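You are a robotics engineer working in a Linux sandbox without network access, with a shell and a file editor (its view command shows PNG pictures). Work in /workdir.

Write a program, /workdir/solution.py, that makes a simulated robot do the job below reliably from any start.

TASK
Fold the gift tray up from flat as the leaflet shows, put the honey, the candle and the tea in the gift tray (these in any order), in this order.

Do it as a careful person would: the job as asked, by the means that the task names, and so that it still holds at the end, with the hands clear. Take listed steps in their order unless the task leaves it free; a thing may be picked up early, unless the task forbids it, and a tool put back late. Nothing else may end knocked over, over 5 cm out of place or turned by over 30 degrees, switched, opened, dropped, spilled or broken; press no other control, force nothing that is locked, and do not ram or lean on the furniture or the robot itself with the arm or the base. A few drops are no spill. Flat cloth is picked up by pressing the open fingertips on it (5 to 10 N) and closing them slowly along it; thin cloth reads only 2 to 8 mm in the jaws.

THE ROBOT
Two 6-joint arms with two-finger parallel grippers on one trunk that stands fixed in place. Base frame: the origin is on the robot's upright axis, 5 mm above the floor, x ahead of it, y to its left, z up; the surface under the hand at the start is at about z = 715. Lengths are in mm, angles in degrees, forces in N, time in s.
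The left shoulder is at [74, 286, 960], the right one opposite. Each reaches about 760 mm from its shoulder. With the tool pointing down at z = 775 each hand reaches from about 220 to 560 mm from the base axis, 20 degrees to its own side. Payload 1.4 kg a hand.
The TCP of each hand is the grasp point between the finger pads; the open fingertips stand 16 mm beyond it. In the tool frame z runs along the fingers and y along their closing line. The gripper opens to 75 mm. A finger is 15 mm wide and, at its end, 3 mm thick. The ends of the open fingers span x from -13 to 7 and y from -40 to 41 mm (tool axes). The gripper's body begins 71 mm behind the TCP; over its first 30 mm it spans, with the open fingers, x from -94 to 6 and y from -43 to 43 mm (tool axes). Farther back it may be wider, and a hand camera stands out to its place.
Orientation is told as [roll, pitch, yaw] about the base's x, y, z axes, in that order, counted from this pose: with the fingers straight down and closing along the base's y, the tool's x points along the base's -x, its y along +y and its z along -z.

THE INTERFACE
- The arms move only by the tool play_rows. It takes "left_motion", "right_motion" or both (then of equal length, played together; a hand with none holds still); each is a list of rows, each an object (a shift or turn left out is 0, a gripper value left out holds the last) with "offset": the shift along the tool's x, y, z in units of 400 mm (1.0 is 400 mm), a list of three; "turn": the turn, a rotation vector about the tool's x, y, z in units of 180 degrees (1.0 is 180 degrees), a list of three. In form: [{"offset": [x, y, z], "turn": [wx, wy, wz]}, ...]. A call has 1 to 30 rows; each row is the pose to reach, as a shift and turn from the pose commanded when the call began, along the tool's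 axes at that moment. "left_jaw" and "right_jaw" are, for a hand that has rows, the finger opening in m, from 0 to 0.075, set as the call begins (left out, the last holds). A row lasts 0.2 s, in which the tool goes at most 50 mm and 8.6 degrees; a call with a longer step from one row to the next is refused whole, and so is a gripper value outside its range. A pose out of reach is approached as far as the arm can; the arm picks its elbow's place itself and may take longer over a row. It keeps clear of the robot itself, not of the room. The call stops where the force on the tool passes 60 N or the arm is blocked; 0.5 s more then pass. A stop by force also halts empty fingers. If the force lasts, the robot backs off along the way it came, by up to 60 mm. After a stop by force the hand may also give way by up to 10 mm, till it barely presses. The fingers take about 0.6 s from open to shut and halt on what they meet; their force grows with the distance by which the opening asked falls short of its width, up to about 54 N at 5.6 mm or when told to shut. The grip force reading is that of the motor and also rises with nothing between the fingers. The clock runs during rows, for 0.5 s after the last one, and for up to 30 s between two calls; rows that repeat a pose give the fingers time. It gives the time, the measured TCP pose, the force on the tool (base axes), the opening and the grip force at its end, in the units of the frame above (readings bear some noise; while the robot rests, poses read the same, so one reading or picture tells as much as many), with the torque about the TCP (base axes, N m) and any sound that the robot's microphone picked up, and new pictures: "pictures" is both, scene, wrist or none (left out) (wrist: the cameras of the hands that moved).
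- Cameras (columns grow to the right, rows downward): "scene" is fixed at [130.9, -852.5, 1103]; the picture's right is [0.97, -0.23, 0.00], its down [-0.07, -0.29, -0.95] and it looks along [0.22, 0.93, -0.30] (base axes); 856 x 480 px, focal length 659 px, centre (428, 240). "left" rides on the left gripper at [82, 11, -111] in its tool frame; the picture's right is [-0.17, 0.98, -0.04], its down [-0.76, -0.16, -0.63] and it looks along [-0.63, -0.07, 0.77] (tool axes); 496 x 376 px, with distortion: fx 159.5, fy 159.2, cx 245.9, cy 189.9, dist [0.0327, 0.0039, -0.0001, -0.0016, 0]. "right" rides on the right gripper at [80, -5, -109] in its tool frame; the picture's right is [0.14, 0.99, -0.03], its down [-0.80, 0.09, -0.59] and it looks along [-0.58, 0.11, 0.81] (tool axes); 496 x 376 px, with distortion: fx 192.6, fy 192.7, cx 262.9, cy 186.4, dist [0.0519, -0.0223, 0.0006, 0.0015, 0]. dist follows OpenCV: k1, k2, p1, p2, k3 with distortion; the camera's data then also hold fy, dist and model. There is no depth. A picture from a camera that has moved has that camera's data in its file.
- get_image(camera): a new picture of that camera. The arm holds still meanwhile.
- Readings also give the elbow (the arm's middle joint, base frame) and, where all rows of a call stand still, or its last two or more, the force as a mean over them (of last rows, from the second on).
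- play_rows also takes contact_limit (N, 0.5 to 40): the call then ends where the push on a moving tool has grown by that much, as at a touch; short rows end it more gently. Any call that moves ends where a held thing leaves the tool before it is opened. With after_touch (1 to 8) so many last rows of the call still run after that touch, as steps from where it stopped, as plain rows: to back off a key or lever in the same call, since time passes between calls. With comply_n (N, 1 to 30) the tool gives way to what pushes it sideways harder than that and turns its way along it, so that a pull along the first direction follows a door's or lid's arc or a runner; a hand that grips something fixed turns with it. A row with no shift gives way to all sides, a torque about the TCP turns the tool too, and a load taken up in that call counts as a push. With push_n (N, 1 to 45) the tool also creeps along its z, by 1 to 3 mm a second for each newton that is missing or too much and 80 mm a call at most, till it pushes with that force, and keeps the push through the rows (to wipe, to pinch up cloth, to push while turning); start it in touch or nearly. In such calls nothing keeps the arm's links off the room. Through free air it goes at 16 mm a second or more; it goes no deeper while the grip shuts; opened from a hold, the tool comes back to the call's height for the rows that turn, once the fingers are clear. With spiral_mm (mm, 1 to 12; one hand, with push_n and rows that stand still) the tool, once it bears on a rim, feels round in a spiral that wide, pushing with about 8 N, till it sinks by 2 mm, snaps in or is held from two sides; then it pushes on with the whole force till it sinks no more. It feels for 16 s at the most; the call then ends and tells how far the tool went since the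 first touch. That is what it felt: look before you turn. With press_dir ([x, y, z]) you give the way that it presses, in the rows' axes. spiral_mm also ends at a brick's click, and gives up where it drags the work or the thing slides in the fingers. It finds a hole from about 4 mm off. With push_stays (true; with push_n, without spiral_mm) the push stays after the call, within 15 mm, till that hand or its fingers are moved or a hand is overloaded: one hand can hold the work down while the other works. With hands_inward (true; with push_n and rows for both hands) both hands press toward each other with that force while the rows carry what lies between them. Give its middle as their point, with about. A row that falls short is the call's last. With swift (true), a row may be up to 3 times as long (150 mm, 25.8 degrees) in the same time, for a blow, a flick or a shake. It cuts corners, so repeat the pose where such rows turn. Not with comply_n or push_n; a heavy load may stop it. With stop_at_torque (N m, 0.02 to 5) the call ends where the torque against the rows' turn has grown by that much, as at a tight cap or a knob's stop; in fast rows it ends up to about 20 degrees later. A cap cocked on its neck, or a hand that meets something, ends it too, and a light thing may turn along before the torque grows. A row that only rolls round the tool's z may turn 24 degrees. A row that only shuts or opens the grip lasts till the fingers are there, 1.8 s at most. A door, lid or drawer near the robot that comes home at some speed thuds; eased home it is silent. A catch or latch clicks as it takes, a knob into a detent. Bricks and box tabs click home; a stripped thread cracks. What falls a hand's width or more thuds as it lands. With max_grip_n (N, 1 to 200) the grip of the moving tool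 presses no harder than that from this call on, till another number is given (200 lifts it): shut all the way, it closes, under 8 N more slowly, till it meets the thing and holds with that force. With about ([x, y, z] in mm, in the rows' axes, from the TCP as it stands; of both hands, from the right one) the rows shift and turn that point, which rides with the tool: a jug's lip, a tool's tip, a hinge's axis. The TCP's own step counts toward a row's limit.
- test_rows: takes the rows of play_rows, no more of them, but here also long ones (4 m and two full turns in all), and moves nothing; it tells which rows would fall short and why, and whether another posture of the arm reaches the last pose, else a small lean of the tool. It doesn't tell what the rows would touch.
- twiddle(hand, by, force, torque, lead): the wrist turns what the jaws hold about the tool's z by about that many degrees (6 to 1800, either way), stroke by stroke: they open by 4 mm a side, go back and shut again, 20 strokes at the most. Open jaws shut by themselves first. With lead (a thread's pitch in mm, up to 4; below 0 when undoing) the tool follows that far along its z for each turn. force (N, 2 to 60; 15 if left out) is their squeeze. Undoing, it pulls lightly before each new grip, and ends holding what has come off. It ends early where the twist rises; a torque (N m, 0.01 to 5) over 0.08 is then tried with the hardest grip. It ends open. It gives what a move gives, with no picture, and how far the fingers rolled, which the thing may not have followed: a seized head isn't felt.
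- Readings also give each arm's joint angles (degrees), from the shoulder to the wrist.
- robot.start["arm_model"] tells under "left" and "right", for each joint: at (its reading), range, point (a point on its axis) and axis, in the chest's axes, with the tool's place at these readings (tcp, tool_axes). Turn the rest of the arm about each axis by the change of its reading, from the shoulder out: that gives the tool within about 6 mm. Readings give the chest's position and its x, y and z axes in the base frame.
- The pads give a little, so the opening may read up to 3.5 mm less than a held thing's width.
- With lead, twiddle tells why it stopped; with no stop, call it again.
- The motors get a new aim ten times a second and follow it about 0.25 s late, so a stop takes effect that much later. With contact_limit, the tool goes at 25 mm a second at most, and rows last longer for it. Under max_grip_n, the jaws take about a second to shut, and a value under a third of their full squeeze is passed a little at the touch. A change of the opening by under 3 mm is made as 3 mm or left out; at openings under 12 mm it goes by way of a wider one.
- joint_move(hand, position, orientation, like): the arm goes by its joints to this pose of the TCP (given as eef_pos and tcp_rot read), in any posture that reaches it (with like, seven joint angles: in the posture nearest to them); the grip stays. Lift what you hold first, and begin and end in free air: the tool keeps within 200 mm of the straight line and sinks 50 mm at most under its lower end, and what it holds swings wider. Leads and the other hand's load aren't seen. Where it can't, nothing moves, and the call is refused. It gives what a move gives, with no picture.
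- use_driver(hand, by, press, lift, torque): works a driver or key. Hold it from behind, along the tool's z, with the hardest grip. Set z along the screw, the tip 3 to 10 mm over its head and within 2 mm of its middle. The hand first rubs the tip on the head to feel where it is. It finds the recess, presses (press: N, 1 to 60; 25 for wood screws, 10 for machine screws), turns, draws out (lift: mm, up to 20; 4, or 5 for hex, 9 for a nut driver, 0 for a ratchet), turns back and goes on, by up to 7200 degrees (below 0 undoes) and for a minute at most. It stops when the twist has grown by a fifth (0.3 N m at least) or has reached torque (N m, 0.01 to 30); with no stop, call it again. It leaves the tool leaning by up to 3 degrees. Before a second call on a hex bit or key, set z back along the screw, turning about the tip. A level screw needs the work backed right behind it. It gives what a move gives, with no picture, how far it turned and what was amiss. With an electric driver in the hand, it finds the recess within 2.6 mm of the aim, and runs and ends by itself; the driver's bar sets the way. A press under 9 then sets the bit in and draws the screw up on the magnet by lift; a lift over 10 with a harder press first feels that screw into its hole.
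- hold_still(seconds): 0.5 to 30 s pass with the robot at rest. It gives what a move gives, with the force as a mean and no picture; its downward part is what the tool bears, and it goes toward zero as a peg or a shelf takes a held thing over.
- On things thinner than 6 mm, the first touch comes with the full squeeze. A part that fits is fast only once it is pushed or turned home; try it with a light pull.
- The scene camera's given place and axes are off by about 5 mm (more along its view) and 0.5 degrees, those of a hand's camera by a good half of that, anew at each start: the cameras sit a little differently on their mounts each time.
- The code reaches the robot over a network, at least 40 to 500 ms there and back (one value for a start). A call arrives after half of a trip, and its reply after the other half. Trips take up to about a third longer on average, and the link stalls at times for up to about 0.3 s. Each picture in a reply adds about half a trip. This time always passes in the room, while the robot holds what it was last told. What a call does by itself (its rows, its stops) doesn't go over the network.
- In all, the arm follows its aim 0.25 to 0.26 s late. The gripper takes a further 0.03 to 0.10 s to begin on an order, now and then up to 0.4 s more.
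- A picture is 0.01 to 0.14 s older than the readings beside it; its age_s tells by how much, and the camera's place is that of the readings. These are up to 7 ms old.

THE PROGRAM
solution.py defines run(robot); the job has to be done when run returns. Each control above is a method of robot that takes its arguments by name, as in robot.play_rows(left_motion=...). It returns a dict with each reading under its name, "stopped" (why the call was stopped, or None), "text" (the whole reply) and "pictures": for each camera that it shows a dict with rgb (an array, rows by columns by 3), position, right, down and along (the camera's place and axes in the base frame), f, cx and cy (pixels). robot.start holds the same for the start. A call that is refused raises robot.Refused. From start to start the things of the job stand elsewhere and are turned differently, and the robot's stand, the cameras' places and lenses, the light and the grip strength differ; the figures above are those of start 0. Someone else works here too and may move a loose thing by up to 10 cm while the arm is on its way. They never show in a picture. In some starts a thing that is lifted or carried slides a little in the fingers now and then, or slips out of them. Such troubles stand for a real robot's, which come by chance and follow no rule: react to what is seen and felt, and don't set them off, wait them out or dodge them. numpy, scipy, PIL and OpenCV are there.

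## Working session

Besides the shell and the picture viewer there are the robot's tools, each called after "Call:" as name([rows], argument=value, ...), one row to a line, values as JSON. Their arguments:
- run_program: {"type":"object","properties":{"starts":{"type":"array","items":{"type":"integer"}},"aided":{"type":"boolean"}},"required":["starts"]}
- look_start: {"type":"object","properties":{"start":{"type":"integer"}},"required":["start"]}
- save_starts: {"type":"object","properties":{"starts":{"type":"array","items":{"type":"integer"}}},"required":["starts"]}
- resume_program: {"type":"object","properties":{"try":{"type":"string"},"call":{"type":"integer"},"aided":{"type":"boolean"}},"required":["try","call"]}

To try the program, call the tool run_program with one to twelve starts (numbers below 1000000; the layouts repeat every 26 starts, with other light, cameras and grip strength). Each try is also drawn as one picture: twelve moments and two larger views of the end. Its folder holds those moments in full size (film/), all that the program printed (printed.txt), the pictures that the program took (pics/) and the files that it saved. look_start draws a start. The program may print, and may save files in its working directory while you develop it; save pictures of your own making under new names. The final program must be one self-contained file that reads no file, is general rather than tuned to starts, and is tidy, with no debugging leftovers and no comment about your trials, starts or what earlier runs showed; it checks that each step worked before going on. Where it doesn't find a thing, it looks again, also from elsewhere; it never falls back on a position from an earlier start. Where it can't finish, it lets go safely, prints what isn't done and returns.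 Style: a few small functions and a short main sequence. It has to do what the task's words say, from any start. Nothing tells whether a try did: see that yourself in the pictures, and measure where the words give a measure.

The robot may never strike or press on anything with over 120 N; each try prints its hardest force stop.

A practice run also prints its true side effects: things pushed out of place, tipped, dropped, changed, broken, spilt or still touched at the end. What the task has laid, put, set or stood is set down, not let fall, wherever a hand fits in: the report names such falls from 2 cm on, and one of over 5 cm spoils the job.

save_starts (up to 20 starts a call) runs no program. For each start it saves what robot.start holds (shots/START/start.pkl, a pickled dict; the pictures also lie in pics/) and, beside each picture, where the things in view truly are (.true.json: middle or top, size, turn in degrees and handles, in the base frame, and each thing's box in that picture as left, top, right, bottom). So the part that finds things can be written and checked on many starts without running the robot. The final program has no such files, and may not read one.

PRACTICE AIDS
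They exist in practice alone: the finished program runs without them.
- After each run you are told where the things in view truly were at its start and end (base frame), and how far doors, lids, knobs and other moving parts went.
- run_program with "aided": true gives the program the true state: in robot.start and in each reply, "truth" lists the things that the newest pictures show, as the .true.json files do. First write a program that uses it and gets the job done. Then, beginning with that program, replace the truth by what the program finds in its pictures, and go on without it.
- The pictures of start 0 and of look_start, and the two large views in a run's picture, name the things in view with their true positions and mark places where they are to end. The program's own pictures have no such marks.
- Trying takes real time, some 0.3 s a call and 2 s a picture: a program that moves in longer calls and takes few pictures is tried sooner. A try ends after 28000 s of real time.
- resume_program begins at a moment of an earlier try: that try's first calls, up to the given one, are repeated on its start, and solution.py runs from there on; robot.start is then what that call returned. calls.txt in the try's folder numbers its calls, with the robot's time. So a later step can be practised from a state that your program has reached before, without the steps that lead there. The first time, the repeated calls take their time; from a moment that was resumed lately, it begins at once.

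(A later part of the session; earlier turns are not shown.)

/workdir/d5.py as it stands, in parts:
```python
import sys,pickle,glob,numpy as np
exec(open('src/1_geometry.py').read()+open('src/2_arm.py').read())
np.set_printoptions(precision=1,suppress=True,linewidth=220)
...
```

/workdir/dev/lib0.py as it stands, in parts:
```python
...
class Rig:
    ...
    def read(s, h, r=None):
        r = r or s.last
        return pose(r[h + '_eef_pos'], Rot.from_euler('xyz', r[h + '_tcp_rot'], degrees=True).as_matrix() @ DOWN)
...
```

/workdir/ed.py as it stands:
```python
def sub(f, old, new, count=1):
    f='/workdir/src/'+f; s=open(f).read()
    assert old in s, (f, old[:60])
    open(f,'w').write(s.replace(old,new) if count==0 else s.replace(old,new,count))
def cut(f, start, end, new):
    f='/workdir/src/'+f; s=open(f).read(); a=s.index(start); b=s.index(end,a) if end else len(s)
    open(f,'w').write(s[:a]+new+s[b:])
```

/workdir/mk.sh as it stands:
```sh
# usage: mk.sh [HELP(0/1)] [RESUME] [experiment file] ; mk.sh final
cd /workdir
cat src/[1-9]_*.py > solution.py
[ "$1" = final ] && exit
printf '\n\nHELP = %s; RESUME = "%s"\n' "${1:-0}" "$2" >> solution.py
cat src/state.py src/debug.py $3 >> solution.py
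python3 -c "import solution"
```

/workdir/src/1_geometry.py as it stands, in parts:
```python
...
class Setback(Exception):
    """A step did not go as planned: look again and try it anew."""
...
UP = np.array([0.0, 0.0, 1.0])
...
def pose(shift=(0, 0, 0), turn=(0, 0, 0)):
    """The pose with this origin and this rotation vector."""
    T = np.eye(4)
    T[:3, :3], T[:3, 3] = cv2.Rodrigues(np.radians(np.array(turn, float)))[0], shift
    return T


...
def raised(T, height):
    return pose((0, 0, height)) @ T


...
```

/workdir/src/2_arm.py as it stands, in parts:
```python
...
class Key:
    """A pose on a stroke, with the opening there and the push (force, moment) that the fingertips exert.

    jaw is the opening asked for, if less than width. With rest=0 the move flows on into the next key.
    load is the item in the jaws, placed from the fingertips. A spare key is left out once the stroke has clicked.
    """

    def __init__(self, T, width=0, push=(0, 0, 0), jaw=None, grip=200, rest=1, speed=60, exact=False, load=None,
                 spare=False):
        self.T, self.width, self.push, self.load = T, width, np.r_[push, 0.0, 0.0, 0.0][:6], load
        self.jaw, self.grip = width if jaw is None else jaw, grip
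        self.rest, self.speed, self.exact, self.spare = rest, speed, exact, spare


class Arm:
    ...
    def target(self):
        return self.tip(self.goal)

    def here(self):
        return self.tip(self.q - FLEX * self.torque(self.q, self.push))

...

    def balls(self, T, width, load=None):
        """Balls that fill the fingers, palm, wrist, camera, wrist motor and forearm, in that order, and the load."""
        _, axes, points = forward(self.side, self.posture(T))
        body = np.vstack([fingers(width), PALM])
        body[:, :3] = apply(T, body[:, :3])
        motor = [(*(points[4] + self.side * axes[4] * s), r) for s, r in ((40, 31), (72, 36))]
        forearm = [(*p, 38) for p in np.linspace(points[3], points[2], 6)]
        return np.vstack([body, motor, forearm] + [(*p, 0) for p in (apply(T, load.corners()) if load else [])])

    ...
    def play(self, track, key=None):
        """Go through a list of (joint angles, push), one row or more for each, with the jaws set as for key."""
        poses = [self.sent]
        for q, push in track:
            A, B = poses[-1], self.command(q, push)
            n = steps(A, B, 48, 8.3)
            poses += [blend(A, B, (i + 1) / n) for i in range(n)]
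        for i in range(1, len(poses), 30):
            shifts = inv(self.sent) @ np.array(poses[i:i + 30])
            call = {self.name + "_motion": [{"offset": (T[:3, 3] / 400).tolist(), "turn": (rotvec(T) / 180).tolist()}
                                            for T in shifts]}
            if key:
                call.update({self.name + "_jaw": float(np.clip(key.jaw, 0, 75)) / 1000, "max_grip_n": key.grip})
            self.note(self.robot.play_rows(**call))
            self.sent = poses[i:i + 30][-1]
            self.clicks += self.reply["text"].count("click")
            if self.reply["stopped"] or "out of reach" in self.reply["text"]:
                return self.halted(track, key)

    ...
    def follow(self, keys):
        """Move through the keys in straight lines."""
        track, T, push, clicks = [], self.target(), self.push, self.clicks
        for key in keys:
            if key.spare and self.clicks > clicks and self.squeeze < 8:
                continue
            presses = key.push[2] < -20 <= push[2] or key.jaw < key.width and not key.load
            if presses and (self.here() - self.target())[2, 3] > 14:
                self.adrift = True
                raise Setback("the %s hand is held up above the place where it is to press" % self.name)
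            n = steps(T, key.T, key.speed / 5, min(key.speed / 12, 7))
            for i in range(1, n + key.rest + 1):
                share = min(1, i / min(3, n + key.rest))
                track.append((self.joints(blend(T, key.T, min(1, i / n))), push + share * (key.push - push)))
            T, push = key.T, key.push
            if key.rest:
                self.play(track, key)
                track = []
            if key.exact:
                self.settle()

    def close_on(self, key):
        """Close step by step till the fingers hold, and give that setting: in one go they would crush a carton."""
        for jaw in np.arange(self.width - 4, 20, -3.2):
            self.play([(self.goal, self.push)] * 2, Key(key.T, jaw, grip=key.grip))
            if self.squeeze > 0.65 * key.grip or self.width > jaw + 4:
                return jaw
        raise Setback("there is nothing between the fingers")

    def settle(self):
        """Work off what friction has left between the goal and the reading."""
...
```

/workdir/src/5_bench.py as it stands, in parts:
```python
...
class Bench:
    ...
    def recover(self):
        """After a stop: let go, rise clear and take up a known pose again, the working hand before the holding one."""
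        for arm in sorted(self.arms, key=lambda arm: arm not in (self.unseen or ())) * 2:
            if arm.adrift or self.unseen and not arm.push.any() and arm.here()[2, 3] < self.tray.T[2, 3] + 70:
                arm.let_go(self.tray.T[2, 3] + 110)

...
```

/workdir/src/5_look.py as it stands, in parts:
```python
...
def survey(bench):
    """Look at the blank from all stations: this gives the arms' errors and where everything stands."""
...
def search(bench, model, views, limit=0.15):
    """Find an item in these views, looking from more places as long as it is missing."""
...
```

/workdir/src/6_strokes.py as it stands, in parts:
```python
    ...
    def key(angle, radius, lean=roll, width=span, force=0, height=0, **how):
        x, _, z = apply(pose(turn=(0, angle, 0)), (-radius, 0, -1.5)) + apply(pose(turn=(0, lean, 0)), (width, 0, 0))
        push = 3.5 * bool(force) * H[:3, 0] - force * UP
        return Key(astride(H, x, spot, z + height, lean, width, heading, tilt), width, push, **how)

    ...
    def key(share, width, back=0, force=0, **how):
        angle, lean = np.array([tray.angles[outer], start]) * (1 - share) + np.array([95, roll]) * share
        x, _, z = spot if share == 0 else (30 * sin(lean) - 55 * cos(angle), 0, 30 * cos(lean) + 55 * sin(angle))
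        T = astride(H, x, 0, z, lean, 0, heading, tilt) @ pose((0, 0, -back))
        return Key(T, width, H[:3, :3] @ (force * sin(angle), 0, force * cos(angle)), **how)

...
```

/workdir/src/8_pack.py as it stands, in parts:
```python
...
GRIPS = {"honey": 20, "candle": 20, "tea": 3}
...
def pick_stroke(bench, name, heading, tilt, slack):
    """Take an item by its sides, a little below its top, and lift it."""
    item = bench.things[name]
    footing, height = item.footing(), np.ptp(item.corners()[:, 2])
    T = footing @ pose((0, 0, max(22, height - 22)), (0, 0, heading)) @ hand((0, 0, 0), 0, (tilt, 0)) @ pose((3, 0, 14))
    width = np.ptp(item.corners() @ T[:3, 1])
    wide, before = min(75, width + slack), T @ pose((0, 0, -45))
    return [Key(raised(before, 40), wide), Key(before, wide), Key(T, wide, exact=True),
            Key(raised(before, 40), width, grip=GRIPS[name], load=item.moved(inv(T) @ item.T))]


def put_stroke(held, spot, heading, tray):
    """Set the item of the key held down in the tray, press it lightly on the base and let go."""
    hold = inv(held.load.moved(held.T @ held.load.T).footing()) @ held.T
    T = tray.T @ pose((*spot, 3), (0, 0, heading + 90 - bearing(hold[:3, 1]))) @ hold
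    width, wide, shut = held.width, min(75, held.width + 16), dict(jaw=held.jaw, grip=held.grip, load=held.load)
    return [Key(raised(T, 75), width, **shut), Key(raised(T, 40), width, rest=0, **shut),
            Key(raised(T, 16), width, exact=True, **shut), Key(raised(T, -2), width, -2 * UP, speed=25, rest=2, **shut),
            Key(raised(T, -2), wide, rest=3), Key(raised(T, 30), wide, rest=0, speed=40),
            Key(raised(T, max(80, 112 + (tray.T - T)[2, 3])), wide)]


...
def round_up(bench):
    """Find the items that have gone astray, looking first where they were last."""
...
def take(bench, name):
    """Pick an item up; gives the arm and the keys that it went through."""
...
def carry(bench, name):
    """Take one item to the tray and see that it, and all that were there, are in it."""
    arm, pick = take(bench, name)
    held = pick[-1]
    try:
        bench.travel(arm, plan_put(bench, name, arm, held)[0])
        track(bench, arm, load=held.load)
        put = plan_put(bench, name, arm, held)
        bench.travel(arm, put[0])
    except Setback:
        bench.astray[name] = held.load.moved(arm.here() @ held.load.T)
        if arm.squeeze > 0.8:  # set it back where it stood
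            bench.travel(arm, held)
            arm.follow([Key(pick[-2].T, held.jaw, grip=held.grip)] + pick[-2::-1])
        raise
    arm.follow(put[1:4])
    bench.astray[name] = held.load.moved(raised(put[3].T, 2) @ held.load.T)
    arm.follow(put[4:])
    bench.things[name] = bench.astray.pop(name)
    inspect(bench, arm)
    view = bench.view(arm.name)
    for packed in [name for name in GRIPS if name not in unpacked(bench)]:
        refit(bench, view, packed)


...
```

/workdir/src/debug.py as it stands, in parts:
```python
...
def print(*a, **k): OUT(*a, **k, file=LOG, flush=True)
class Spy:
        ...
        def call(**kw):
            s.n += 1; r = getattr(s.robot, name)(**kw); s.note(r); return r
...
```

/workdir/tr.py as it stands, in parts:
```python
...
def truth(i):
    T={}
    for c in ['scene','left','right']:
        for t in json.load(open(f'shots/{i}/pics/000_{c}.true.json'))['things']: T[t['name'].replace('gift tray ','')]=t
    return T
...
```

```bash
cd /workdir && cat > g19.py <<'EOF'
import sys,re,glob,os
for d in sorted(glob.glob('runs/*_start*')):
    if not os.path.exists(d+'/log.txt') or int(d[5:8])<int(sys.argv[1]): continue
    L=open(d+'/log.txt').read().split('\n'); i=0
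    idx=[k for k,l in enumerate(L) if re.match(r'#\d+ refit True tea',l)]
    for k in idx:
        seq=[]
        for l in L[k+1:k+30]:
            if 'crack' in l: seq.append('CRACK')
            if 'track' in l or 'refit' in l or 'STEP' in l: break
            m=re.search(r' w ([\d.]+) g ([\d.]+)',l)
            if m: seq.append((float(m[1]),float(m[2])))
        j=[n for n,s in enumerate(seq) if s=='CRACK' or (s[1]>0.45 and s[0]>5)]
        if j: print(d[5:].replace('_start','.'),' '.join(s if s=='CRACK' else '%.1f/%.1f'%s for s in seq[max(0,j[0]-2):j[0]+4]))
EOF
python3 g19.py 60; grep -l crack runs/*/log.txt
```

```text
064.0 73.8/0.1 73.8/0.1 37.6/3.0 37.6/3.7 37.6/3.4
066.3 74.2/0.1 74.2/0.1 42.2/6.4 42.2/6.6 42.2/5.8
066.6 73.9/0.2 73.9/0.1 39.1/6.0 39.1/6.3 39.1/6.3
066.7 74.0/0.0 74.0/0.1 CRACK 31.1/0.2 31.3/5.4 31.3/5.3
075.11 40.9/0.0 37.0/0.2 36.6/6.5 36.6/6.7 36.6/6.4 36.6/6.4
075.8 43.3/0.0 40.3/0.3 39.2/6.5 39.2/7.0 39.2/7.0 39.2/7.3
075.9 42.4/0.2 39.5/0.1 37.2/4.5 37.2/4.6 37.2/4.8 37.2/3.9
091.16 43.7/0.0 39.8/0.1 37.1/1.4 36.4/4.9 36.4/5.4 36.4/5.0
091.17 47.9/0.0 45.2/0.0 42.2/5.3 42.2/5.1 42.2/4.9 42.2/5.6
091.20 45.0/0.1 42.0/0.4 41.0/5.7 41.0/5.1 41.0/5.0 41.0/5.0
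093.21 41.8/0.0 38.9/0.0 37.4/6.4 37.4/7.0 37.4/6.8 37.4/6.4
094.18 47.1/0.0 44.2/0.0 41.6/2.8 41.6/3.4 41.6/2.4 CRACK
094.19 46.2/0.1 43.2/0.1 39.4/0.8 38.1/2.2 38.1/2.2 38.1/2.4
094.22 45.1/0.0 42.2/0.0 41.4/4.8 41.4/5.0 41.4/4.5 41.4/5.0
094.23 47.2/0.0 43.5/0.0 39.8/1.6 39.5/3.8 39.5/4.5 39.5/4.4
094.24 43.9/0.1 41.0/0.0 39.6/7.1 39.6/7.6 39.6/6.8 39.6/7.1
094.25 40.5/0.0 38.6/0.1 36.5/6.0 36.5/6.3 36.5/6.4 36.5/6.4
095.7 41.4/0.0 45.4/0.0 40.6/0.6 40.6/0.6 45.5/0.0 40.6/0.0
096.26 44.8/0.0 42.0/0.0 37.2/47.4 37.2/47.4 37.2/47.5 37.2/47.1
096.27 46.0/0.0 43.0/0.0 42.2/6.6 42.2/6.6 42.2/6.4 42.2/6.7
096.38 44.8/0.0 41.6/0.0 39.6/5.6 39.6/5.9 39.6/5.6
096.40 47.4/0.1 44.3/0.0 42.2/3.7 42.2/3.5 42.2/3.6
096.45 44.4/0.0 41.5/0.2 38.0/3.2 38.0/2.9 38.0/3.3
096.50 45.1/0.1 41.0/0.1 39.4/6.7 39.4/6.7 39.4/6.2
098.20 46.5/0.1 43.5/0.0 40.0/42.5 40.0/42.4 40.0/41.9 75.0/0.0
098.20 45.2/0.0 42.2/0.0 40.8/6.8 40.8/6.7 40.8/6.8
099.28 48.2/0.0 45.2/0.0 42.6/2.0 42.7/1.9 42.7/2.9
099.29 48.1/0.1 44.0/0.1 39.6/38.7 39.6/38.7 39.6/38.7 39.6/39.2
099.30 46.4/0.0 43.2/0.0 40.6/2.4 40.6/1.7 40.6/2.6
099.31 63.8/0.1 61.0/0.1 58.2/2.1 58.2/2.1 58.2/1.7
099.32 45.6/0.0 42.7/0.1 39.8/1.6 38.9/6.7 38.9/6.8 38.9/7.0
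099.33 44.6/0.2 41.8/0.1 38.9/5.4 38.9/5.8 38.9/5.3
099.34 44.7/0.1 41.7/0.2 39.3/2.6 39.3/2.7 39.3/2.5
099.35 42.8/0.0 39.8/0.1 37.6/10.9 37.6/10.6 37.6/10.5
102.36 42.1/0.0 39.2/0.1 38.2/5.1 38.2/5.2 38.2/4.6
102.39 43.4/0.0 40.6/0.0 37.8/1.6 33.6/7.7 33.6/7.7 33.6/7.1
102.42 43.5/0.1 40.5/0.2 37.0/3.6 37.0/4.0 37.0/3.7
102.43 65.1/0.0 60.9/0.0 57.7/3.8 57.7/4.2 57.7/4.2
102.44 48.0/0.0 44.0/0.1 41.6/2.7 41.6/2.3 41.6/2.2
102.46 45.3/0.1 42.3/0.1 40.8/5.8 40.8/5.1 40.8/6.1
102.47 43.2/0.0 42.5/0.1 38.5/1.5 37.8/7.0 37.8/7.1 37.8/7.2
102.48 46.1/0.1 43.2/0.0 41.3/10.7 41.3/10.8 41.3/10.0
102.49 46.9/0.1 42.9/0.0 39.4/2.0 39.4/2.1 39.4/2.0
102.51 42.6/0.1 39.6/0.0 38.7/6.6 38.7/6.6 38.7/6.6
122.43 47.2/0.0 43.4/0.0 42.0/3.9 42.0/3.2 42.0/3.4
122.52 43.4/0.0 39.4/0.0 37.8/7.3 37.8/7.1 37.8/6.9
122.53 46.8/0.1 43.8/0.2 41.5/10.3 41.5/9.9 41.5/9.3
122.54 47.1/0.1 44.1/0.2 39.0/40.3 39.0/40.3 39.0/40.2 39.0/40.6
122.55 50.7/0.1 46.8/0.1 42.9/1.7 41.0/2.4 41.0/2.4 41.0/2.2
122.56 44.3/0.1 41.0/0.1 40.3/6.5 40.3/6.5 40.3/6.2
122.57 64.0/0.1 60.8/0.0 58.1/3.3 58.1/3.0 58.1/3.3
122.58 44.5/0.1 41.5/0.1 39.3/4.7 39.3/4.6 39.3/4.2
122.59 45.2/0.0 42.2/0.2 40.6/6.2 40.6/7.1 40.3/4.3
122.60 45.6/0.0 42.5/0.1 39.4/3.9 39.4/4.1 39.4/4.5
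124.67 42.9/0.1 39.8/0.0 37.2/1.5 CRACK 34.1/0.1 34.1/0.1
runs/039_start4/log.txt
runs/041_start4/log.txt
runs/066_start7/log.txt
runs/068_start7/log.txt
runs/094_start18/log.txt
runs/095_start7/log.txt
runs/102_start43/log.txt
runs/124_start67/log.txt
```

```bash
cd /workdir; grep -vE "^error|cal " runs/095_start7/log.txt | sed -E 's/ [A-Z]{1,3}=[-0-9+,]+//g; s/ \([-0-9,]+\)//; s/ [lr] \[.*\] w/ w/' | cut -c1-80 | tr '\n' ';' | sed 's/   //g' | cut -c1-3500; echo; sed -n '/def experiment/,$p' runs/095_start7/solution.py | head -30; sed -n '/def close_on/,/def settle/p' runs/095_start7/solution.py
```

```text
.2 w 75.0 g 0.1 z6 tilt0 ;.4 w 75.0 g 0.0 z6 tilt0 ;.7 w 75.0 g 0.0 z6 tilt0 ;.9 w 75.0 g 0.0 z6 tilt0 ;.13 w 75.0 g 0.1 z17 tilt0 ;.14 w 0.0 g 39.1 z17 tilt0 ;.16 w 0.0 g 39.2 z5 tilt0 ;.18 w 0.0 g 39.3 z5 tilt0 ;.20 w 0.0 g 39.6 z5 tilt0 ;.22 w 0.0 g 39.3 ;.24 w 0.0 g 39.1 z-5 tilt0 ;.26 w 0.0 g 38.8 z-7 tilt0 ;.28 w 0.0 g 39.0 z-6 tilt0 ;.29 w 0.0 g 34.9 z-6 tilt0 ;.31 w 0.0 g 34.9 z-5 tilt0 ;.33 w 0.0 g 35.3 z-4 tilt0 ;.35 w 0.0 g 35.2 ;.37 w 0.0 g 35.3 ;.39 w 0.0 g 35.1 ;.41 w 0.0 g 34.9 ;#43 survey d[ 6.4  5.5 -1.2] 0.4 tilt0  1;honey d[ 177.2 -547.2 3.8] size[0.  0.  6.5] r-1.3 yaw0 tilt0;candle d[-184.6  543.4-0.1] size[ 0.0.  -0.3] r1.1 yaw0 tilt0;tea d[-0.7  4.6  2.9] size[ 0.1 -0.7  5.8] r0.0 yaw3 tilt0;.44 w 74.3 g 0.0 ;#45 refit True tea d[0.2 2.  2.9] size[ 0.1 -0.7  5.8] r0.0 yaw1 tilt0;.46 w 74.3 g 0.0 ;.47 w 74.3 g 0.1 ;#48 refit True tea d[-1.7  5.2  2.9] size[ 0.1 -0.7  5.8] r0.0 yaw1 tilt0;.49 w 74.3 g 0.0 ;.50 w 74.3 g 0.0 ;.51 w 74.3 g 0.2 ;.52 w 74.3 g 0.1 ;.53 w 74.3 g 0.0 ;.54 w 49.3 g 0.1 ;.55 w 44.4 g 0.3 ;#55 JAW 44.3 w 44.4 g 0.3;.56 w 48.4 g 0.1 ;.57 w 43.4 g 0.1 ;#57 JAW 43.6 w 43.4 g 0.1;.58 w 48.4 g 0.1 ;.59 w 43.4 g 0.1 ;#59 JAW 42.9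 w 43.4 g 0.1;.60 w 47.4 g 0.0 ;.61 w 42.4 g 0.0 ;#61 JAW 42.2 w 42.4 g 0.0;.62 w 46.4 g 0.0 ;.63 w 41.4 g 0.0 ;#63 JAW 41.5 w 41.4 g 0.0;.64 w 45.4 g 0.0 ;.65 w 40.6 g 0.6 ;#65 JAW 40.8 w 40.6 g 0.6;.66 w 45.5 g 0.0 ;.67 w 40.6 g 0.0 ;#67 JAW 40.1 w 40.6 g 0.0;.68 w 44.6 g 0.2 ;.69 w 40.0 g 2.2 ;#69 JAW 39.4 w 40.0 g 2.2;.70 w 44.0 g 0.0 ;#71 TEXT stopped in row 2 (right hand): the held thing left the tool; the comman;.72 w 38.2 g 7.3 ;.72 w 38.2 g 7.3 ;#72 JAW 38.7 w 38.2 g 7.3;.73 w 43.2 g 0.0 ;.74 w 38.9 g 3.6 ;#74 JAW 38.0 w 38.9 g 3.6;.75 w 41.9 g 0.2 ;.76 w 38.3 g 7.2 ;#76 JAW 37.3 w 38.3 g 7.2;.77 w 41.3 g 0.2 ;.78 w 37.8 g 8.1 ;#78 JAW 36.6 w 37.8 g 8.1;.79 w 40.8 g 0.1 ;.80 w 37.4 g 7.5 ;#80 JAW 35.9 w 37.4 g 7.5;.81 w 40.4 g 0.0 ;.82 w 37.0 g 8.6 ;#82 JAW 35.2 w 37.0 g 8.6;.83 w 40.0 g 0.0 ;.84 w 36.6 g 8.8 ;#84 JAW 34.5 w 36.6 g 8.8;.85 w 39.6 g 0.0 ;#86 TEXT heard: crack;.86 w 35.4 g 9.2 ;#86 JAW 33.8 w 35.4 g 9.2;Traceback (most recent call last):;  File "solution.py", line 1735, in run; experiment(Bench(spy)) if 'experiment' in globals() else main(spy); ~~~~~~~~~~^^^^^^^^^^^^;  File "solution.py", line 1749, in experiment; take(b, 'tea'); ~~~~^^^^^^^^^^;  File "solution.py", line 1558, in take; keys[-1].jaw = arm.close_on(keys[-1]); ~~~~~~~~~~~~^^^^^^^^^^;  File "solution.py", line 1747, in close_on; raise Setback('over');<run_path>.Setback: over;;END calls 86 time 172.2 cpu 52;

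def experiment(b):
    b.recover(); survey(b)
    def close_on(s, key):
        for jaw in np.arange(key.width + 4, 25, -0.7):
            for j in (jaw + 5, jaw): s.play([(s.goal, s.push)] * 2, Key(key.T, j))
            print('#%d JAW %.1f w %.1f g %.1f' % (b.robot.n, jaw, s.width, s.squeeze))
            if 'crack' in s.reply['text']: break
        raise Setback('over')
    Arm.close_on = close_on
    take(b, 'tea')
    def close_on(self, key):
        """Close step by step till the fingers halt, and give that setting: in one go they overshoot and crush a carton."""
        for jaw in np.arange(self.width - 4, 20, -3.2):
            self.play([(self.goal, self.push)] * 2, Key(key.T, jaw, grip=key.grip))
            if self.width > jaw + 4:
                return jaw
        raise Setback("there is nothing between the fingers")

    def settle(self):
    def close_on(s, key):
        for jaw in np.arange(key.width + 4, 25, -0.7):
            for j in (jaw + 5, jaw): s.play([(s.goal, s.push)] * 2, Key(key.T, j))
            print('#%d JAW %.1f w %.1f g %.1f' % (b.robot.n, jaw, s.width, s.squeeze))
            if 'crack' in s.reply['text']: break
        raise Setback('over')
    Arm.close_on = close_on
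    take(b, 'tea')
```

```bash
cd /workdir && for r in 122_start54 099_start29 096_start26; do grep -n -B4 -A3 -m1 -E "w 3[79]\.[0-9] g (4[0-9]|38)\.[0-9] .*T=" runs/$r/log.txt | sed -E 's/ [A-Z]{2,3}=[-0-9+,]+//g; s/ [HC]=[-0-9,]+//g; s/ \([-0-9,]+\)//' | cut -c1-130; echo; done; for r in 094_start18 102_start43; do grep -B4 -A3 crack runs/$r/log.txt | sed -E 's/ [A-Z]{2,3}=[-0-9+,]+//g; s/ [HC]=[-0-9,]+//g; s/ \([-0-9,]+\)//' | cut -c1-130; echo; done
```

```text
637-   .601 r [ -37 -294   42] err [0 0 1] F [-1  0 -1] w 51.1 g 0.1 T=-43,-288,-2,0
638-   .602 r [ -37 -294   42] err [0 0 1] F [-2  0 -1] w 47.1 g 0.1 T=-43,-288,-2,0
639-   .603 r [ -36 -294   42] err [0 0 1] F [-2  0 -1] w 44.1 g 0.2 T=-43,-288,-2,0
640-#604 TEXT stopped in row 2 (right hand): the held thing left the tool; the commanded pose is now the measured one
641:   .605 r [ -36 -293   42] err [0 0 1] F [1 1 5] w 39.0 g 40.3 T=-43,-288,-2,1
642-   .605 r [ -36 -293   42] err [0 0 1] F [1 1 5] w 39.0 g 40.3 T=-43,-288,-2,1
643-   .606 r [ -39 -294  124] err [-2  0 -2] F [ 0  0 -2] w 39.0 g 40.2 T=-45,-289,80,0
644-   .607 r [ 21  -3 119] err [-1 -1 -3] F [-6 -5 -1] w 39.0 g 40.6 T=25,-2,73,1

705-   .684 r [  90 -261   41] err [ 0  0 -1] F [ 3  1 -1] w 51.1 g 0.1 T=93,-263,-1,0
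706-   .685 r [  90 -261   41] err [ 0  0 -1] F [ 4  1 -1] w 48.1 g 0.1 T=93,-263,-1,0
707-   .686 r [  91 -261   41] err [ 1  1 -1] F [ 3  0 -1] w 44.0 g 0.1 T=93,-264,-1,0
708-#687 TEXT stopped in row 2 (right hand): the held thing left the tool; the commanded pose is now the measured one
709:   .688 r [  89 -262   41] err [-1 -1 -1] F [-2  0 -1] w 39.6 g 38.7 T=92,-264,-1,1
710-   .688 r [  89 -262   41] err [-1 -1 -1] F [-2  0 -1] w 39.6 g 38.7 T=92,-264,-1,1
711-   .689 r [  89 -263  126] err [-1 -1 -2] F [-1  0 -2] w 39.6 g 38.7 T=91,-264,83,1
712-   .690 r [ 20   3 119] err [-3  0 -2] F [-4 -6 -1] w 39.6 g 39.2 T=21,-2,77,0

653-   .616 r [ -34 -252   37] err [1 0 1] F [-2 -1  2] w 48.0 g 0.1 T=-35,-249,-3,0
654-   .617 r [ -34 -251   37] err [1 0 1] F [-3 -1  0] w 44.8 g 0.0 T=-35,-249,-3,0
655-   .618 r [ -34 -252   37] err [1 0 1] F [-3 -1  1] w 42.0 g 0.0 T=-35,-249,-3,0
656-#619 TEXT stopped in row 2 (right hand): the held thing left the tool; the commanded pose is now the measured one
657:   .620 r [ -34 -252   37] err [1 0 1] F [3 1 1] w 37.2 g 47.4 T=-35,-250,-3,0
658-   .620 r [ -34 -252   37] err [1 0 1] F [3 1 1] w 37.2 g 47.4 T=-35,-250,-3,0
659-   .621 r [ -36 -252  119] err [-1  0 -2] F [ 0  0 -2] w 37.2 g 47.5 T=-36,-250,79,0
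660-   .622 r [ 18   0 111] err [-3  0 -3] F [-5 -4  0] w 37.2 g 47.1 T=23,-1,71,0

   .640 r [ -94 -290   41] err [0 0 0] F [ 1  0 -2] w 44.2 g 0.0 T=-93,-288,-2,0
   .641 r [ -94 -290   41] err [0 0 0] F [1 1 0] w 41.6 g 2.8 T=-93,-288,-2,0
   .642 r [ -94 -290   41] err [0 0 0] F [0 1 0] w 41.6 g 3.4 T=-93,-288,-2,0
   .643 r [ -94 -290   41] err [0 0 0] F [1 1 0] w 41.6 g 2.4 T=-93,-288,-2,0
#644 TEXT heard: crack
   .644 r [ -95 -288  121] err [-1  2  0] F [-1 -1 -2] w 36.6 g 5.3 T=-93,-288,60,1
   .645 r [ 20   7 120] err [-2  4 -1] F [-3 -1  0] w 36.6 g 5.0 T=22,3,57,0
#646 track d[ 1.1 -2.2  1.7] 1.3 tilt0

   .686 r [-25 -56  33] err [2 2 6] F [ 1  4 10] w 57.7 g 5.6 T=-23,-50,7,39
   .687 r [-24 -56  32] err [ 2  2 23] F [ 1  1 19] w 58.4 g 8.5 T=-23,-51,7,39
   .688 r [-27 -60   7] err [-1 -2 -2] F [3 5 5] w 71.4 g 0.0 T=-22,-50,5,44
   .689 r [-26 -60  78] err [  0  -2 -13] F [-3 -4  0] w 71.4 g 0.1 T=-22,-51,6,45
#690 TEXT heard: crack
   .690 r [-16 -51 124] err [-1 -1 -6] F [4 5 0] w 28.0 g 48.5 T=-5,-46,54,53
#691 track d[ 2.9 -0.3  1.6] 0.9 tilt0
#692 refit False honey d[  0.2 -14.1   2.6] size[0.  0.  3.4] r-1.4 yaw0 tilt0
```

```bash
cd /workdir && diff -r src src_bak_0330; cat > /tmp/e1.py <<'EOF'
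from ed import *
cut('2_arm.py','    def close_on(self, key):','    def settle(self):','''    def close_on(self, width, force):
        """Close on a thing about this wide till the fingers hold it: in one go they would crush a carton.

        Near it they go a millimetre further each time, opening in between, since the jaws make no small moves.
        """
        jaw = self.width
        while self.squeeze < 0.65 * force:
            jaw -= 4.2 if jaw > width + 10 else 1
            if jaw < width - 12:
                raise Setback("there is nothing between the fingers")
            for opening in (jaw + 4.2, jaw):
                self.play([(self.goal, self.push)], Key(self.target(), opening, grip=force))

''')
sub('2_arm.py','''            if key:
                call.update''','''            if key and not key.load:
                call.update''')
sub('2_arm.py','''    load is the item in the jaws, placed from the fingertips. A spare key is left out once the stroke has clicked.
''','''    load is the item in the jaws, placed from the fingertips; they keep their hold on it.
    A spare key is left out once the stroke has clicked.
''')
sub('2_arm.py','''or key.jaw < key.width and not key.load''','''or key.jaw < key.width''')
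sub('8_pack.py','''width, grip=GRIPS[name], load=''','''width, load=''')
sub('8_pack.py','''    width, wide, shut = held.width, min(75, held.width + 16), dict(jaw=held.jaw, grip=held.grip, load=held.load)
    return [Key(raised(T, 75), width, **shut), Key(raised(T, 40), width, rest=0, **shut),
            Key(raised(T, 16), width, exact=True, **shut), Key(raised(T, -2), width, -2 * UP, speed=25, rest=2, **shut),
''','''    wide, laden = min(75, held.width + 16), partial(Key, width=held.width, load=held.load)
    return [laden(raised(T, 75)), laden(raised(T, 40), rest=0), laden(raised(T, 16), exact=True),
            laden(raised(T, -2), push=-2 * UP, speed=25, rest=2),
''')
sub('8_pack.py','''    keys[-1].jaw = arm.close_on(keys[-1])
''','''    arm.close_on(keys[-1].width, GRIPS[name])
''')
sub('8_pack.py','''Key(pick[-2].T, held.jaw, grip=held.grip)''','''Key(pick[-2].T, held.width, load=held.load)''')
EOF
cat ed.py; PYTHONPATH=. python3 /tmp/e1.py; diff -r src src_bak_0330 | grep -c '^[<>]'; sed -n '/def close_on/,/def settle/p' src/2_arm.py
cat > dev/exp_tea.py <<'EOF'
def experiment(b):
    b.recover(); survey(b)
    for i in range(5):
        try:
            round_up(b); arm, pick = take(b, 'tea'); held = pick[-1]; w, g = arm.width, arm.squeeze
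            arm.follow([Key(pose((20, 20, 20), (0, 0, 0)) @ held.T, held.width, load=held.load, speed=150), held])
            print('GRIP est %.1f w %.1f g %.1f then %.1f %.1f true %s z %.1f' % (held.width, w, g, arm.width, arm.squeeze, b.robot.truth['tea']['size'], b.robot.truth['tea']['centre'][2] - arm.here()[2, 3]))
            arm.follow([Key(pick[-2].T, held.width, load=held.load)] + pick[-2::-1]); b.things['tea'] = b.astray.pop('tea')
        except Setback as e:
            print('Trying', e); b.recover()
    round_up(b); arm, pick = take(b, 'tea'); arm.follow([Key(pick[-2].T, held.width, load=held.load)]); out = []
    for jaw in np.arange(arm.width + 1, arm.width - 9, -1):
        for j in (jaw + 4.2, jaw): arm.play([(arm.goal, arm.push)], Key(arm.target(), j))
        out.append('%.1f:%.1f/%.1f' % (jaw, arm.width, arm.squeeze))
        if 'crack' in arm.reply['text']: out.append('CRACK'); break
    print('GRIP', *out)
EOF
sh mk.sh 0 "" dev/exp_tea.py
```

```text
def sub(f, old, new, count=1):
    f='/workdir/src/'+f; s=open(f).read()
    assert old in s, (f, old[:60])
    open(f,'w').write(s.replace(old,new) if count==0 else s.replace(old,new,count))
def cut(f, start, end, new):
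    f='/workdir/src/'+f; s=open(f).read(); a=s.index(start); b=s.index(end,a) if end else len(s)
    open(f,'w').write(s[:a]+new+s[b:])
38
    def close_on(self, width, force):
        """Close on a thing about this wide till the fingers hold it: in one go they would crush a carton.

        Near it they go a millimetre further each time, opening in between, since the jaws make no small moves.
        """
        jaw = self.width
        while self.squeeze < 0.65 * force:
            jaw -= 4.2 if jaw > width + 10 else 1
            if jaw < width - 12:
                raise Setback("there is nothing between the fingers")
            for opening in (jaw + 4.2, jaw):
                self.play([(self.goal, self.push)], Key(self.target(), opening, grip=force))

    def settle(self):
```

Call:
run_program(starts=[67,7,18,54], aided=true)

```text
start 67: the program ran to its end; ended at 501 s after 362 calls; force stops 0; side effects: gift tea broken; picture: runs/125_start67/film.png
truly, at the start (base frame, mm): gift tray middle [394.0, 14.0, 712.0], turned 54.0 degrees; honey middle [486.0, 307.0, 742.0], turned 12.0 degrees; gift tray inside top [391.0, 17.0, 714.0], turned 54.0 degrees; candle middle [384.0, -331.0, 744.0], turned 59.0 degrees; tea middle [428.0, -244.0, 746.0], turned 23.0 degrees; gift tray left front ear middle [391.0, -145.0, 712.0], turned to 0.0 degrees (shut 90.0, open 0.0); gift tray left inner wall middle [282.0, -138.0, 712.0], turned to 0.0 degrees (shut 90.0, open 0.0); gift tray left wall top middle [299.0, -115.0, 712.0], turned to 0.0 degrees (shut 90.0, open 0.0); gift tray left outer wall middle [317.0, -91.0, 712.0], turned to 0.0 degrees (shut 90.0, open 0.0); gift tray back wall middle [319.0, 69.0, 712.0], turned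 to 0.0 degrees (shut 90.0, open 0.0); gift tray right back ear middle [396.0, 173.0, 712.0], turned to 0.0 degrees (shut 90.0, open 0.0); gift tray left back ear middle [243.0, -36.0, 712.0], turned to 0.0 degrees (shut 90.0, open 0.0); gift tray front wall middle [469.0, -41.0, 712.0], turned to 0.0 degrees (shut 90.0, open 0.0); gift tray right outer wall middle [471.0, 119.0, 712.0], turned to 0.0 degrees (shut 90.0, open 0.0); gift tray right wall top middle [488.0, 143.0, 712.0], turned to 0.0 degrees (shut 90.0, open 0.0); gift tray right inner wall middle [506.0, 167.0, 712.0], turned to 0.0 degrees (shut 90.0, open 0.0)
truly, at the end (base frame, mm): gift tray middle [394.0, 14.0, 712.0], turned 54.0 degrees; honey middle [486.0, 307.0, 742.0], turned 12.0 degrees; gift tray inside top [391.0, 17.0, 714.0], turned 54.0 degrees; candle middle [384.0, -331.0, 744.0], turned 59.0 degrees; tea middle [422.0, -237.0, 746.0], turned 18.0 degrees; gift tray left front ear middle [391.0, -145.0, 712.0], turned to 0.0 degrees (shut 90.0, open 0.0); gift tray left inner wall middle [282.0, -138.0, 712.0], turned to 0.0 degrees (shut 90.0, open 0.0); gift tray left wall top middle [299.0, -115.0, 712.0], turned to 0.0 degrees (shut 90.0, open 0.0); gift tray left outer wall middle [317.0, -91.0, 712.0], turned to 0.0 degrees (shut 90.0, open 0.0); gift tray front wall middle [469.0, -41.0, 712.0], turned to 0.0 degrees (shut 90.0, open 0.0); gift tray left back ear middle [243.0, -36.0, 712.0], turned to 0.0 degrees (shut 90.0, open 0.0); gift tray right back ear middle [396.0, 173.0, 712.0], turned to 0.0 degrees (shut 90.0, open 0.0); gift tray back wall middle [319.0, 69.0, 712.0], turned to 0.0 degrees (shut 90.0, open 0.0); gift tray right front ear middle [544.0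, 64.0, 712.0], turned to 0.0 degrees (shut 90.0, open 0.0); gift tray right inner wall middle [506.0, 167.0, 712.0], turned to 0.0 degrees (shut 90.0, open 0.0); gift tray right wall top middle [488.0, 143.0, 712.0], turned to 0.0 degrees (shut 90.0, open 0.0)
truly, parts that move: gift tray left front ear turns from 90 (shut) to 0 (open) degrees: 0 at the start, 0 to 0 on the way, 0 at the end; gift tray left inner wall turns from 90 (shut) to 0 (open) degrees: 0 at the start, 0 to 0 on the way, 0 at the end; gift tray left wall top turns from 90 (shut) to 0 (open) degrees: 0 at the start, 0 to 0 on the way, 0 at the end; gift tray left outer wall turns from 90 (shut) to 0 (open) degrees: 0 at the start, 0 to 0 on the way, 0 at the end; gift tray back wall turns from 90 (shut) to 0 (open) degrees: 0 at the start, 0 to 0 on the way, 0 at the end; gift tray right back ear turns from 90 (shut) to 0 (open) degrees: 0 at the start, 0 to 0 on the way, 0 at the end; gift tray left back ear turns from 90 (shut) to 0 (open) degrees: 0 at the start, 0 to 0 on the way, 0 at the end; gift tray front wall turns from 90 (shut) to 0 (open) degrees: 0 at the start, 0 to 0 on the way, 0 at the end
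END calls 362 time 500.6 cpu 32

start 7: the program ran to its end; ended at 479 s after 347 calls; force stops 0; side effects: gift tea broken; gift tea is still touched; picture: runs/125_start7/film.png
truly, at the start (base frame, mm): gift tray middle [457.0, 69.0, 728.0], turned -84.0 degrees; honey middle [421.0, 461.0, 755.0], turned -155.0 degrees; gift tray inside top [461.0, 70.0, 729.0], turned -84.0 degrees; candle middle [599.0, -89.0, 759.0], turned -139.0 degrees; tea middle [526.0, -249.0, 763.0], turned 121.0 degrees; gift tray left front ear middle [353.0, 189.0, 728.0], turned to 0.0 degrees (shut 90.0, open 0.0); gift tray left outer wall middle [445.0, 199.0, 728.0], turned to 0.0 degrees (shut 90.0, open 0.0); gift tray left wall top middle [442.0, 228.0, 728.0], turned to 0.0 degrees (shut 90.0, open 0.0); gift tray left inner wall middle [439.0, 258.0, 728.0], turned to 0.0 degrees (shut 90.0, open 0.0); gift tray front wall middle [365.0, 60.0, 728.0], turned to 0.0 degrees (shut 90.0, open 0.0); gift tray left back ear middle [536.0, 207.0, 728.0], turned to 0.0 degrees (shut 90.0, open 0.0); gift tray back wall middle [550.0, 78.0, 728.0], turned to 0.0 degrees (shut 90.0, open 0.0); gift tray right front ear middle [379.0, -69.0, 728.0], turned to 0.0 degrees (shut 90.0, open 0.0); gift tray right outer wall middle [470.0, -60.0, 728.0], turned to 0.0 degrees (shut 90.0, open 0.0); gift tray right wall top middle [473.0, -90.0, 728.0], turned to 0.0 degrees (shut 90.0, open 0.0); leaflet middle [701.0, 144.0, 846.0], turned -76.0 degrees
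truly, at the end (base frame, mm): gift tray middle [457.0, 69.0, 728.0], turned -84.0 degrees; honey middle [421.0, 461.0, 755.0], turned -155.0 degrees; gift tray inside top [461.0, 70.0, 729.0], turned -84.0 degrees; candle middle [599.0, -89.0, 759.0], turned -139.0 degrees; tea middle [510.0, -249.0, 763.0], turned 122.0 degrees; gift tray right inner wall middle [476.0, -119.0, 728.0], turned to 0.0 degrees (shut 90.0, open 0.0); gift tray right wall top middle [473.0, -90.0, 728.0], turned to 0.0 degrees (shut 90.0, open 0.0); gift tray right outer wall middle [470.0, -60.0, 728.0], turned to 0.0 degrees (shut 90.0, open 0.0); gift tray right back ear middle [561.0, -51.0, 728.0], turned to 0.0 degrees (shut 90.0, open 0.0); gift tray right front ear middle [379.0, -69.0, 728.0], turned to 0.0 degrees (shut 90.0, open 0.0); gift tray left front ear middle [353.0, 189.0, 728.0], turned to 0.0 degrees (shut 90.0, open 0.0); gift tray left inner wall middle [439.0, 258.0, 728.0], turned to 0.0 degrees (shut 90.0, open 0.0); gift tray left wall top middle [442.0, 228.0, 728.0], turned to 0.0 degrees (shut 90.0, open 0.0); gift tray left outer wall middle [445.0, 199.0, 728.0], turned to 0.0 degrees (shut 90.0, open 0.0); gift tray back wall middle [550.0, 78.0, 728.0], turned to 0.0 degrees (shut 90.0, open 0.0); gift tray front wall middle [365.0, 60.0, 728.0], turned to 0.0 degrees (shut 90.0, open 0.0)
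truly, parts that move: gift tray left front ear turns from 90 (shut) to 0 (open) degrees: 0 at the start, 0 to 0 on the way, 0 at the end; gift tray left outer wall turns from 90 (shut) to 0 (open) degrees: 0 at the start, 0 to 0 on the way, 0 at the end; gift tray left wall top turns from 90 (shut) to 0 (open) degrees: 0 at the start, 0 to 0 on the way, 0 at the end; gift tray left inner wall turns from 90 (shut) to 0 (open) degrees: 0 at the start, 0 to 0 on the way, 0 at the end; gift tray front wall turns from 90 (shut) to 0 (open) degrees: 0 at the start, 0 to 0 on the way, 0 at the end; gift tray left back ear turns from 90 (shut) to 0 (open) degrees: 0 at the start, 0 to 0 on the way, 0 at the end; gift tray back wall turns from 90 (shut) to 0 (open) degrees: 0 at the start, 0 to 0 on the way, 0 at the end; gift tray right front ear turns from 90 (shut) to 0 (open) degrees: 0 at the start, 0 to 0 on the way, 0 at the end
END calls 347 time 479.0 cpu 33

start 18: the program ran to its end; ended at 450 s after 287 calls; force stops 0; side effects: gift tea broken; picture: runs/125_start18/film.png
truly, at the start (base frame, mm): gift tray middle [455.0, -126.0, 722.0], turned -123.0 degrees; honey middle [360.0, 30.0, 750.0], turned -93.0 degrees; gift tray inside top [458.0, -128.0, 724.0], turned -123.0 degrees; candle middle [347.0, -490.0, 754.0], turned 158.0 degrees; tea middle [337.0, -407.0, 760.0], turned 174.0 degrees; gift tray front wall middle [376.0, -75.0, 722.0], turned to 0.0 degrees (shut 90.0, open 0.0); gift tray left front ear middle [448.0, 33.0, 722.0], turned to 0.0 degrees (shut 90.0, open 0.0); gift tray right front ear middle [307.0, -185.0, 722.0], turned to 0.0 degrees (shut 90.0, open 0.0); gift tray left outer wall middle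 [525.0, -16.0, 722.0], turned to 0.0 degrees (shut 90.0, open 0.0); gift tray left wall top middle [541.0, 9.0, 722.0], turned to 0.0 degrees (shut 90.0, open 0.0); gift tray right outer wall middle [384.0, -235.0, 722.0], turned to 0.0 degrees (shut 90.0, open 0.0); gift tray left inner wall middle [557.0, 33.0, 722.0], turned to 0.0 degrees (shut 90.0, open 0.0); gift tray right wall top middle [368.0, -260.0, 722.0], turned to 0.0 degrees (shut 90.0, open 0.0); gift tray right inner wall middle [352.0, -285.0, 722.0], turned to 0.0 degrees (shut 90.0, open 0.0); gift tray back wall middle [533.0, -176.0, 722.0], turned to 0.0 degrees (shut 90.0, open 0.0); gift tray left back ear middle [602.0, -67.0, 722.0], turned to 0.0 degrees (shut 90.0, open 0.0)
truly, at the end (base frame, mm): gift tray middle [455.0, -126.0, 722.0], turned -123.0 degrees; honey middle [360.0, 30.0, 750.0], turned -93.0 degrees; gift tray inside top [458.0, -128.0, 724.0], turned -123.0 degrees; candle middle [347.0, -490.0, 754.0], turned 158.0 degrees; tea middle [265.0, -351.0, 760.0], turned 177.0 degrees; gift tray right inner wall middle [352.0, -285.0, 722.0], turned to 0.0 degrees (shut 90.0, open 0.0); gift tray right wall top middle [368.0, -260.0, 722.0], turned to 0.0 degrees (shut 90.0, open 0.0); gift tray right outer wall middle [384.0, -235.0, 722.0], turned to 0.0 degrees (shut 90.0, open 0.0); gift tray right front ear middle [307.0, -185.0, 722.0], turned to 0.0 degrees (shut 90.0, open 0.0); gift tray right back ear middle [462.0, -284.0, 722.0], turned to 0.0 degrees (shut 90.0, open 0.0); gift tray front wall middle [376.0, -75.0, 722.0], turned to 0.0 degrees (shut 90.0, open 0.0); gift tray back wall middle [533.0, -176.0, 722.0], turned to 0.0 degrees (shut 90.0, open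 0.0); gift tray left front ear middle [448.0, 33.0, 722.0], turned to 0.0 degrees (shut 90.0, open 0.0); gift tray left outer wall middle [525.0, -16.0, 722.0], turned to 0.0 degrees (shut 90.0, open 0.0); gift tray left back ear middle [602.0, -67.0, 722.0], turned to 0.0 degrees (shut 90.0, open 0.0)
truly, parts that move: gift tray front wall turns from 90 (shut) to 0 (open) degrees: 0 at the start, 0 to 0 on the way, 0 at the end; gift tray left front ear turns from 90 (shut) to 0 (open) degrees: 0 at the start, 0 to 0 on the way, 0 at the end; gift tray right front ear turns from 90 (shut) to 0 (open) degrees: 0 at the start, 0 to 0 on the way, 0 at the end; gift tray left outer wall turns from 90 (shut) to 0 (open) degrees: 0 at the start, 0 to 0 on the way, 0 at the end; gift tray left wall top turns from 90 (shut) to 0 (open) degrees: 0 at the start, 0 to 0 on the way, 0 at the end; gift tray right outer wall turns from 90 (shut) to 0 (open) degrees: 0 at the start, 0 to 0 on the way, 0 at the end; gift tray left inner wall turns from 90 (shut) to 0 (open) degrees: 0 at the start, 0 to 0 on the way, 0 at the end; gift tray right wall top turns from 90 (shut) to 0 (open) degrees: 0 at the start, 0 to 0 on the way, 0 at the end
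Trying the tea has moved
END calls 287 time 449.8 cpu 31

start 54: the program ran to its end; ended at 447 s after 316 calls; force stops 0; side effects: gift tea is still touched; picture: runs/125_start54/film.png
truly, at the start (base frame, mm): gift tray middle [343.0, -14.0, 728.0], turned -92.0 degrees; honey middle [445.0, 285.0, 755.0], turned 118.0 degrees; gift tray inside top [347.0, -14.0, 729.0], turned -92.0 degrees; candle middle [506.0, -313.0, 760.0], turned -24.0 degrees; tea middle [322.0, -303.0, 766.0], turned -93.0 degrees; gift tray left front ear middle [255.0, 118.0, 728.0], turned to 0.0 degrees (shut 90.0, open 0.0); gift tray front wall middle [250.0, -11.0, 728.0], turned to 0.0 degrees (shut 90.0, open 0.0); gift tray left outer wall middle [347.0, 116.0, 728.0], turned to 0.0 degrees (shut 90.0, open 0.0); gift tray left wall top middle [347.0, 146.0, 728.0], turned to 0.0 degrees (shut 90.0, open 0.0); gift tray left inner wall middle [348.0, 175.0, 728.0], turned to 0.0 degrees (shut 90.0, open 0.0); gift tray left back ear middle [438.0, 113.0, 728.0], turned to 0.0 degrees (shut 90.0, open 0.0); gift tray back wall middle [436.0, -17.0, 728.0], turned to 0.0 degrees (shut 90.0, open 0.0); gift tray right inner wall middle [338.0, -203.0, 728.0], turned to 0.0 degrees (shut 90.0, open 0.0); gift tray right wall top middle [339.0, -174.0, 728.0], turned to 0.0 degrees (shut 90.0, open 0.0); gift tray right front ear middle [248.0, -141.0, 728.0], turned to 0.0 degrees (shut 90.0, open 0.0); gift tray right outer wall middle [339.0, -144.0, 728.0], turned to 0.0 degrees (shut 90.0, open 0.0)
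truly, at the end (base frame, mm): gift tray middle [343.0, -14.0, 728.0], turned -92.0 degrees; honey middle [445.0, 285.0, 755.0], turned 118.0 degrees; gift tray inside top [347.0, -14.0, 729.0], turned -92.0 degrees; candle middle [506.0, -313.0, 760.0], turned -24.0 degrees; tea middle [287.0, -306.0, 766.0], turned -93.0 degrees; gift tray right inner wall middle [338.0, -203.0, 728.0], turned to 0.0 degrees (shut 90.0, open 0.0); gift tray right wall top middle [339.0, -174.0, 728.0], turned to 0.0 degrees (shut 90.0, open 0.0); gift tray right front ear middle [248.0, -141.0, 728.0], turned to 0.0 degrees (shut 90.0, open 0.0); gift tray right outer wall middle [339.0, -144.0, 728.0], turned to 0.0 degrees (shut 90.0, open 0.0); gift tray right back ear middle [431.0, -146.0, 728.0], turned to 0.0 degrees (shut 90.0, open 0.0); gift tray left inner wall middle [348.0, 175.0, 728.0], turned to 0.0 degrees (shut 90.0, open 0.0); gift tray left wall top middle [347.0, 146.0, 728.0], turned to 0.0 degrees (shut 90.0, open 0.0); gift tray front wall middle [250.0, -11.0, 728.0], turned to 0.0 degrees (shut 90.0, open 0.0); gift tray left front ear middle [255.0, 118.0, 728.0], turned to 0.0 degrees (shut 90.0, open 0.0); gift tray left outer wall middle [347.0, 116.0, 728.0], turned to 0.0 degrees (shut 90.0, open 0.0); gift tray back wall middle [436.0, -17.0, 728.0], turned to 0.0 degrees (shut 90.0, open 0.0)
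truly, parts that move: gift tray left front ear turns from 90 (shut) to 0 (open) degrees: 0 at the start, 0 to 0 on the way, 0 at the end; gift tray front wall turns from 90 (shut) to 0 (open) degrees: 0 at the start, 0 to 0 on the way, 0 at the end; gift tray left outer wall turns from 90 (shut) to 0 (open) degrees: 0 at the start, 0 to 0 on the way, 0 at the end; gift tray left wall top turns from 90 (shut) to 0 (open) degrees: 0 at the start, 0 to 0 on the way, 0 at the end; gift tray left inner wall turns from 90 (shut) to 0 (open) degrees: 0 at the start, 0 to 0 on the way, 0 at the end; gift tray left back ear turns from 90 (shut) to 0 (open) degrees: 0 at the start, 0 to 0 on the way, 0 at the end; gift tray back wall turns from 90 (shut) to 0 (open) degrees: 0 at the start, 0 to 0 on the way, 0 at the end; gift tray right inner wall turns from 90 (shut) to 0 (open) degrees: 0 at the start, 0 to 0 on the way, 0 at the end
END calls 316 time 446.4 cpu 38
```

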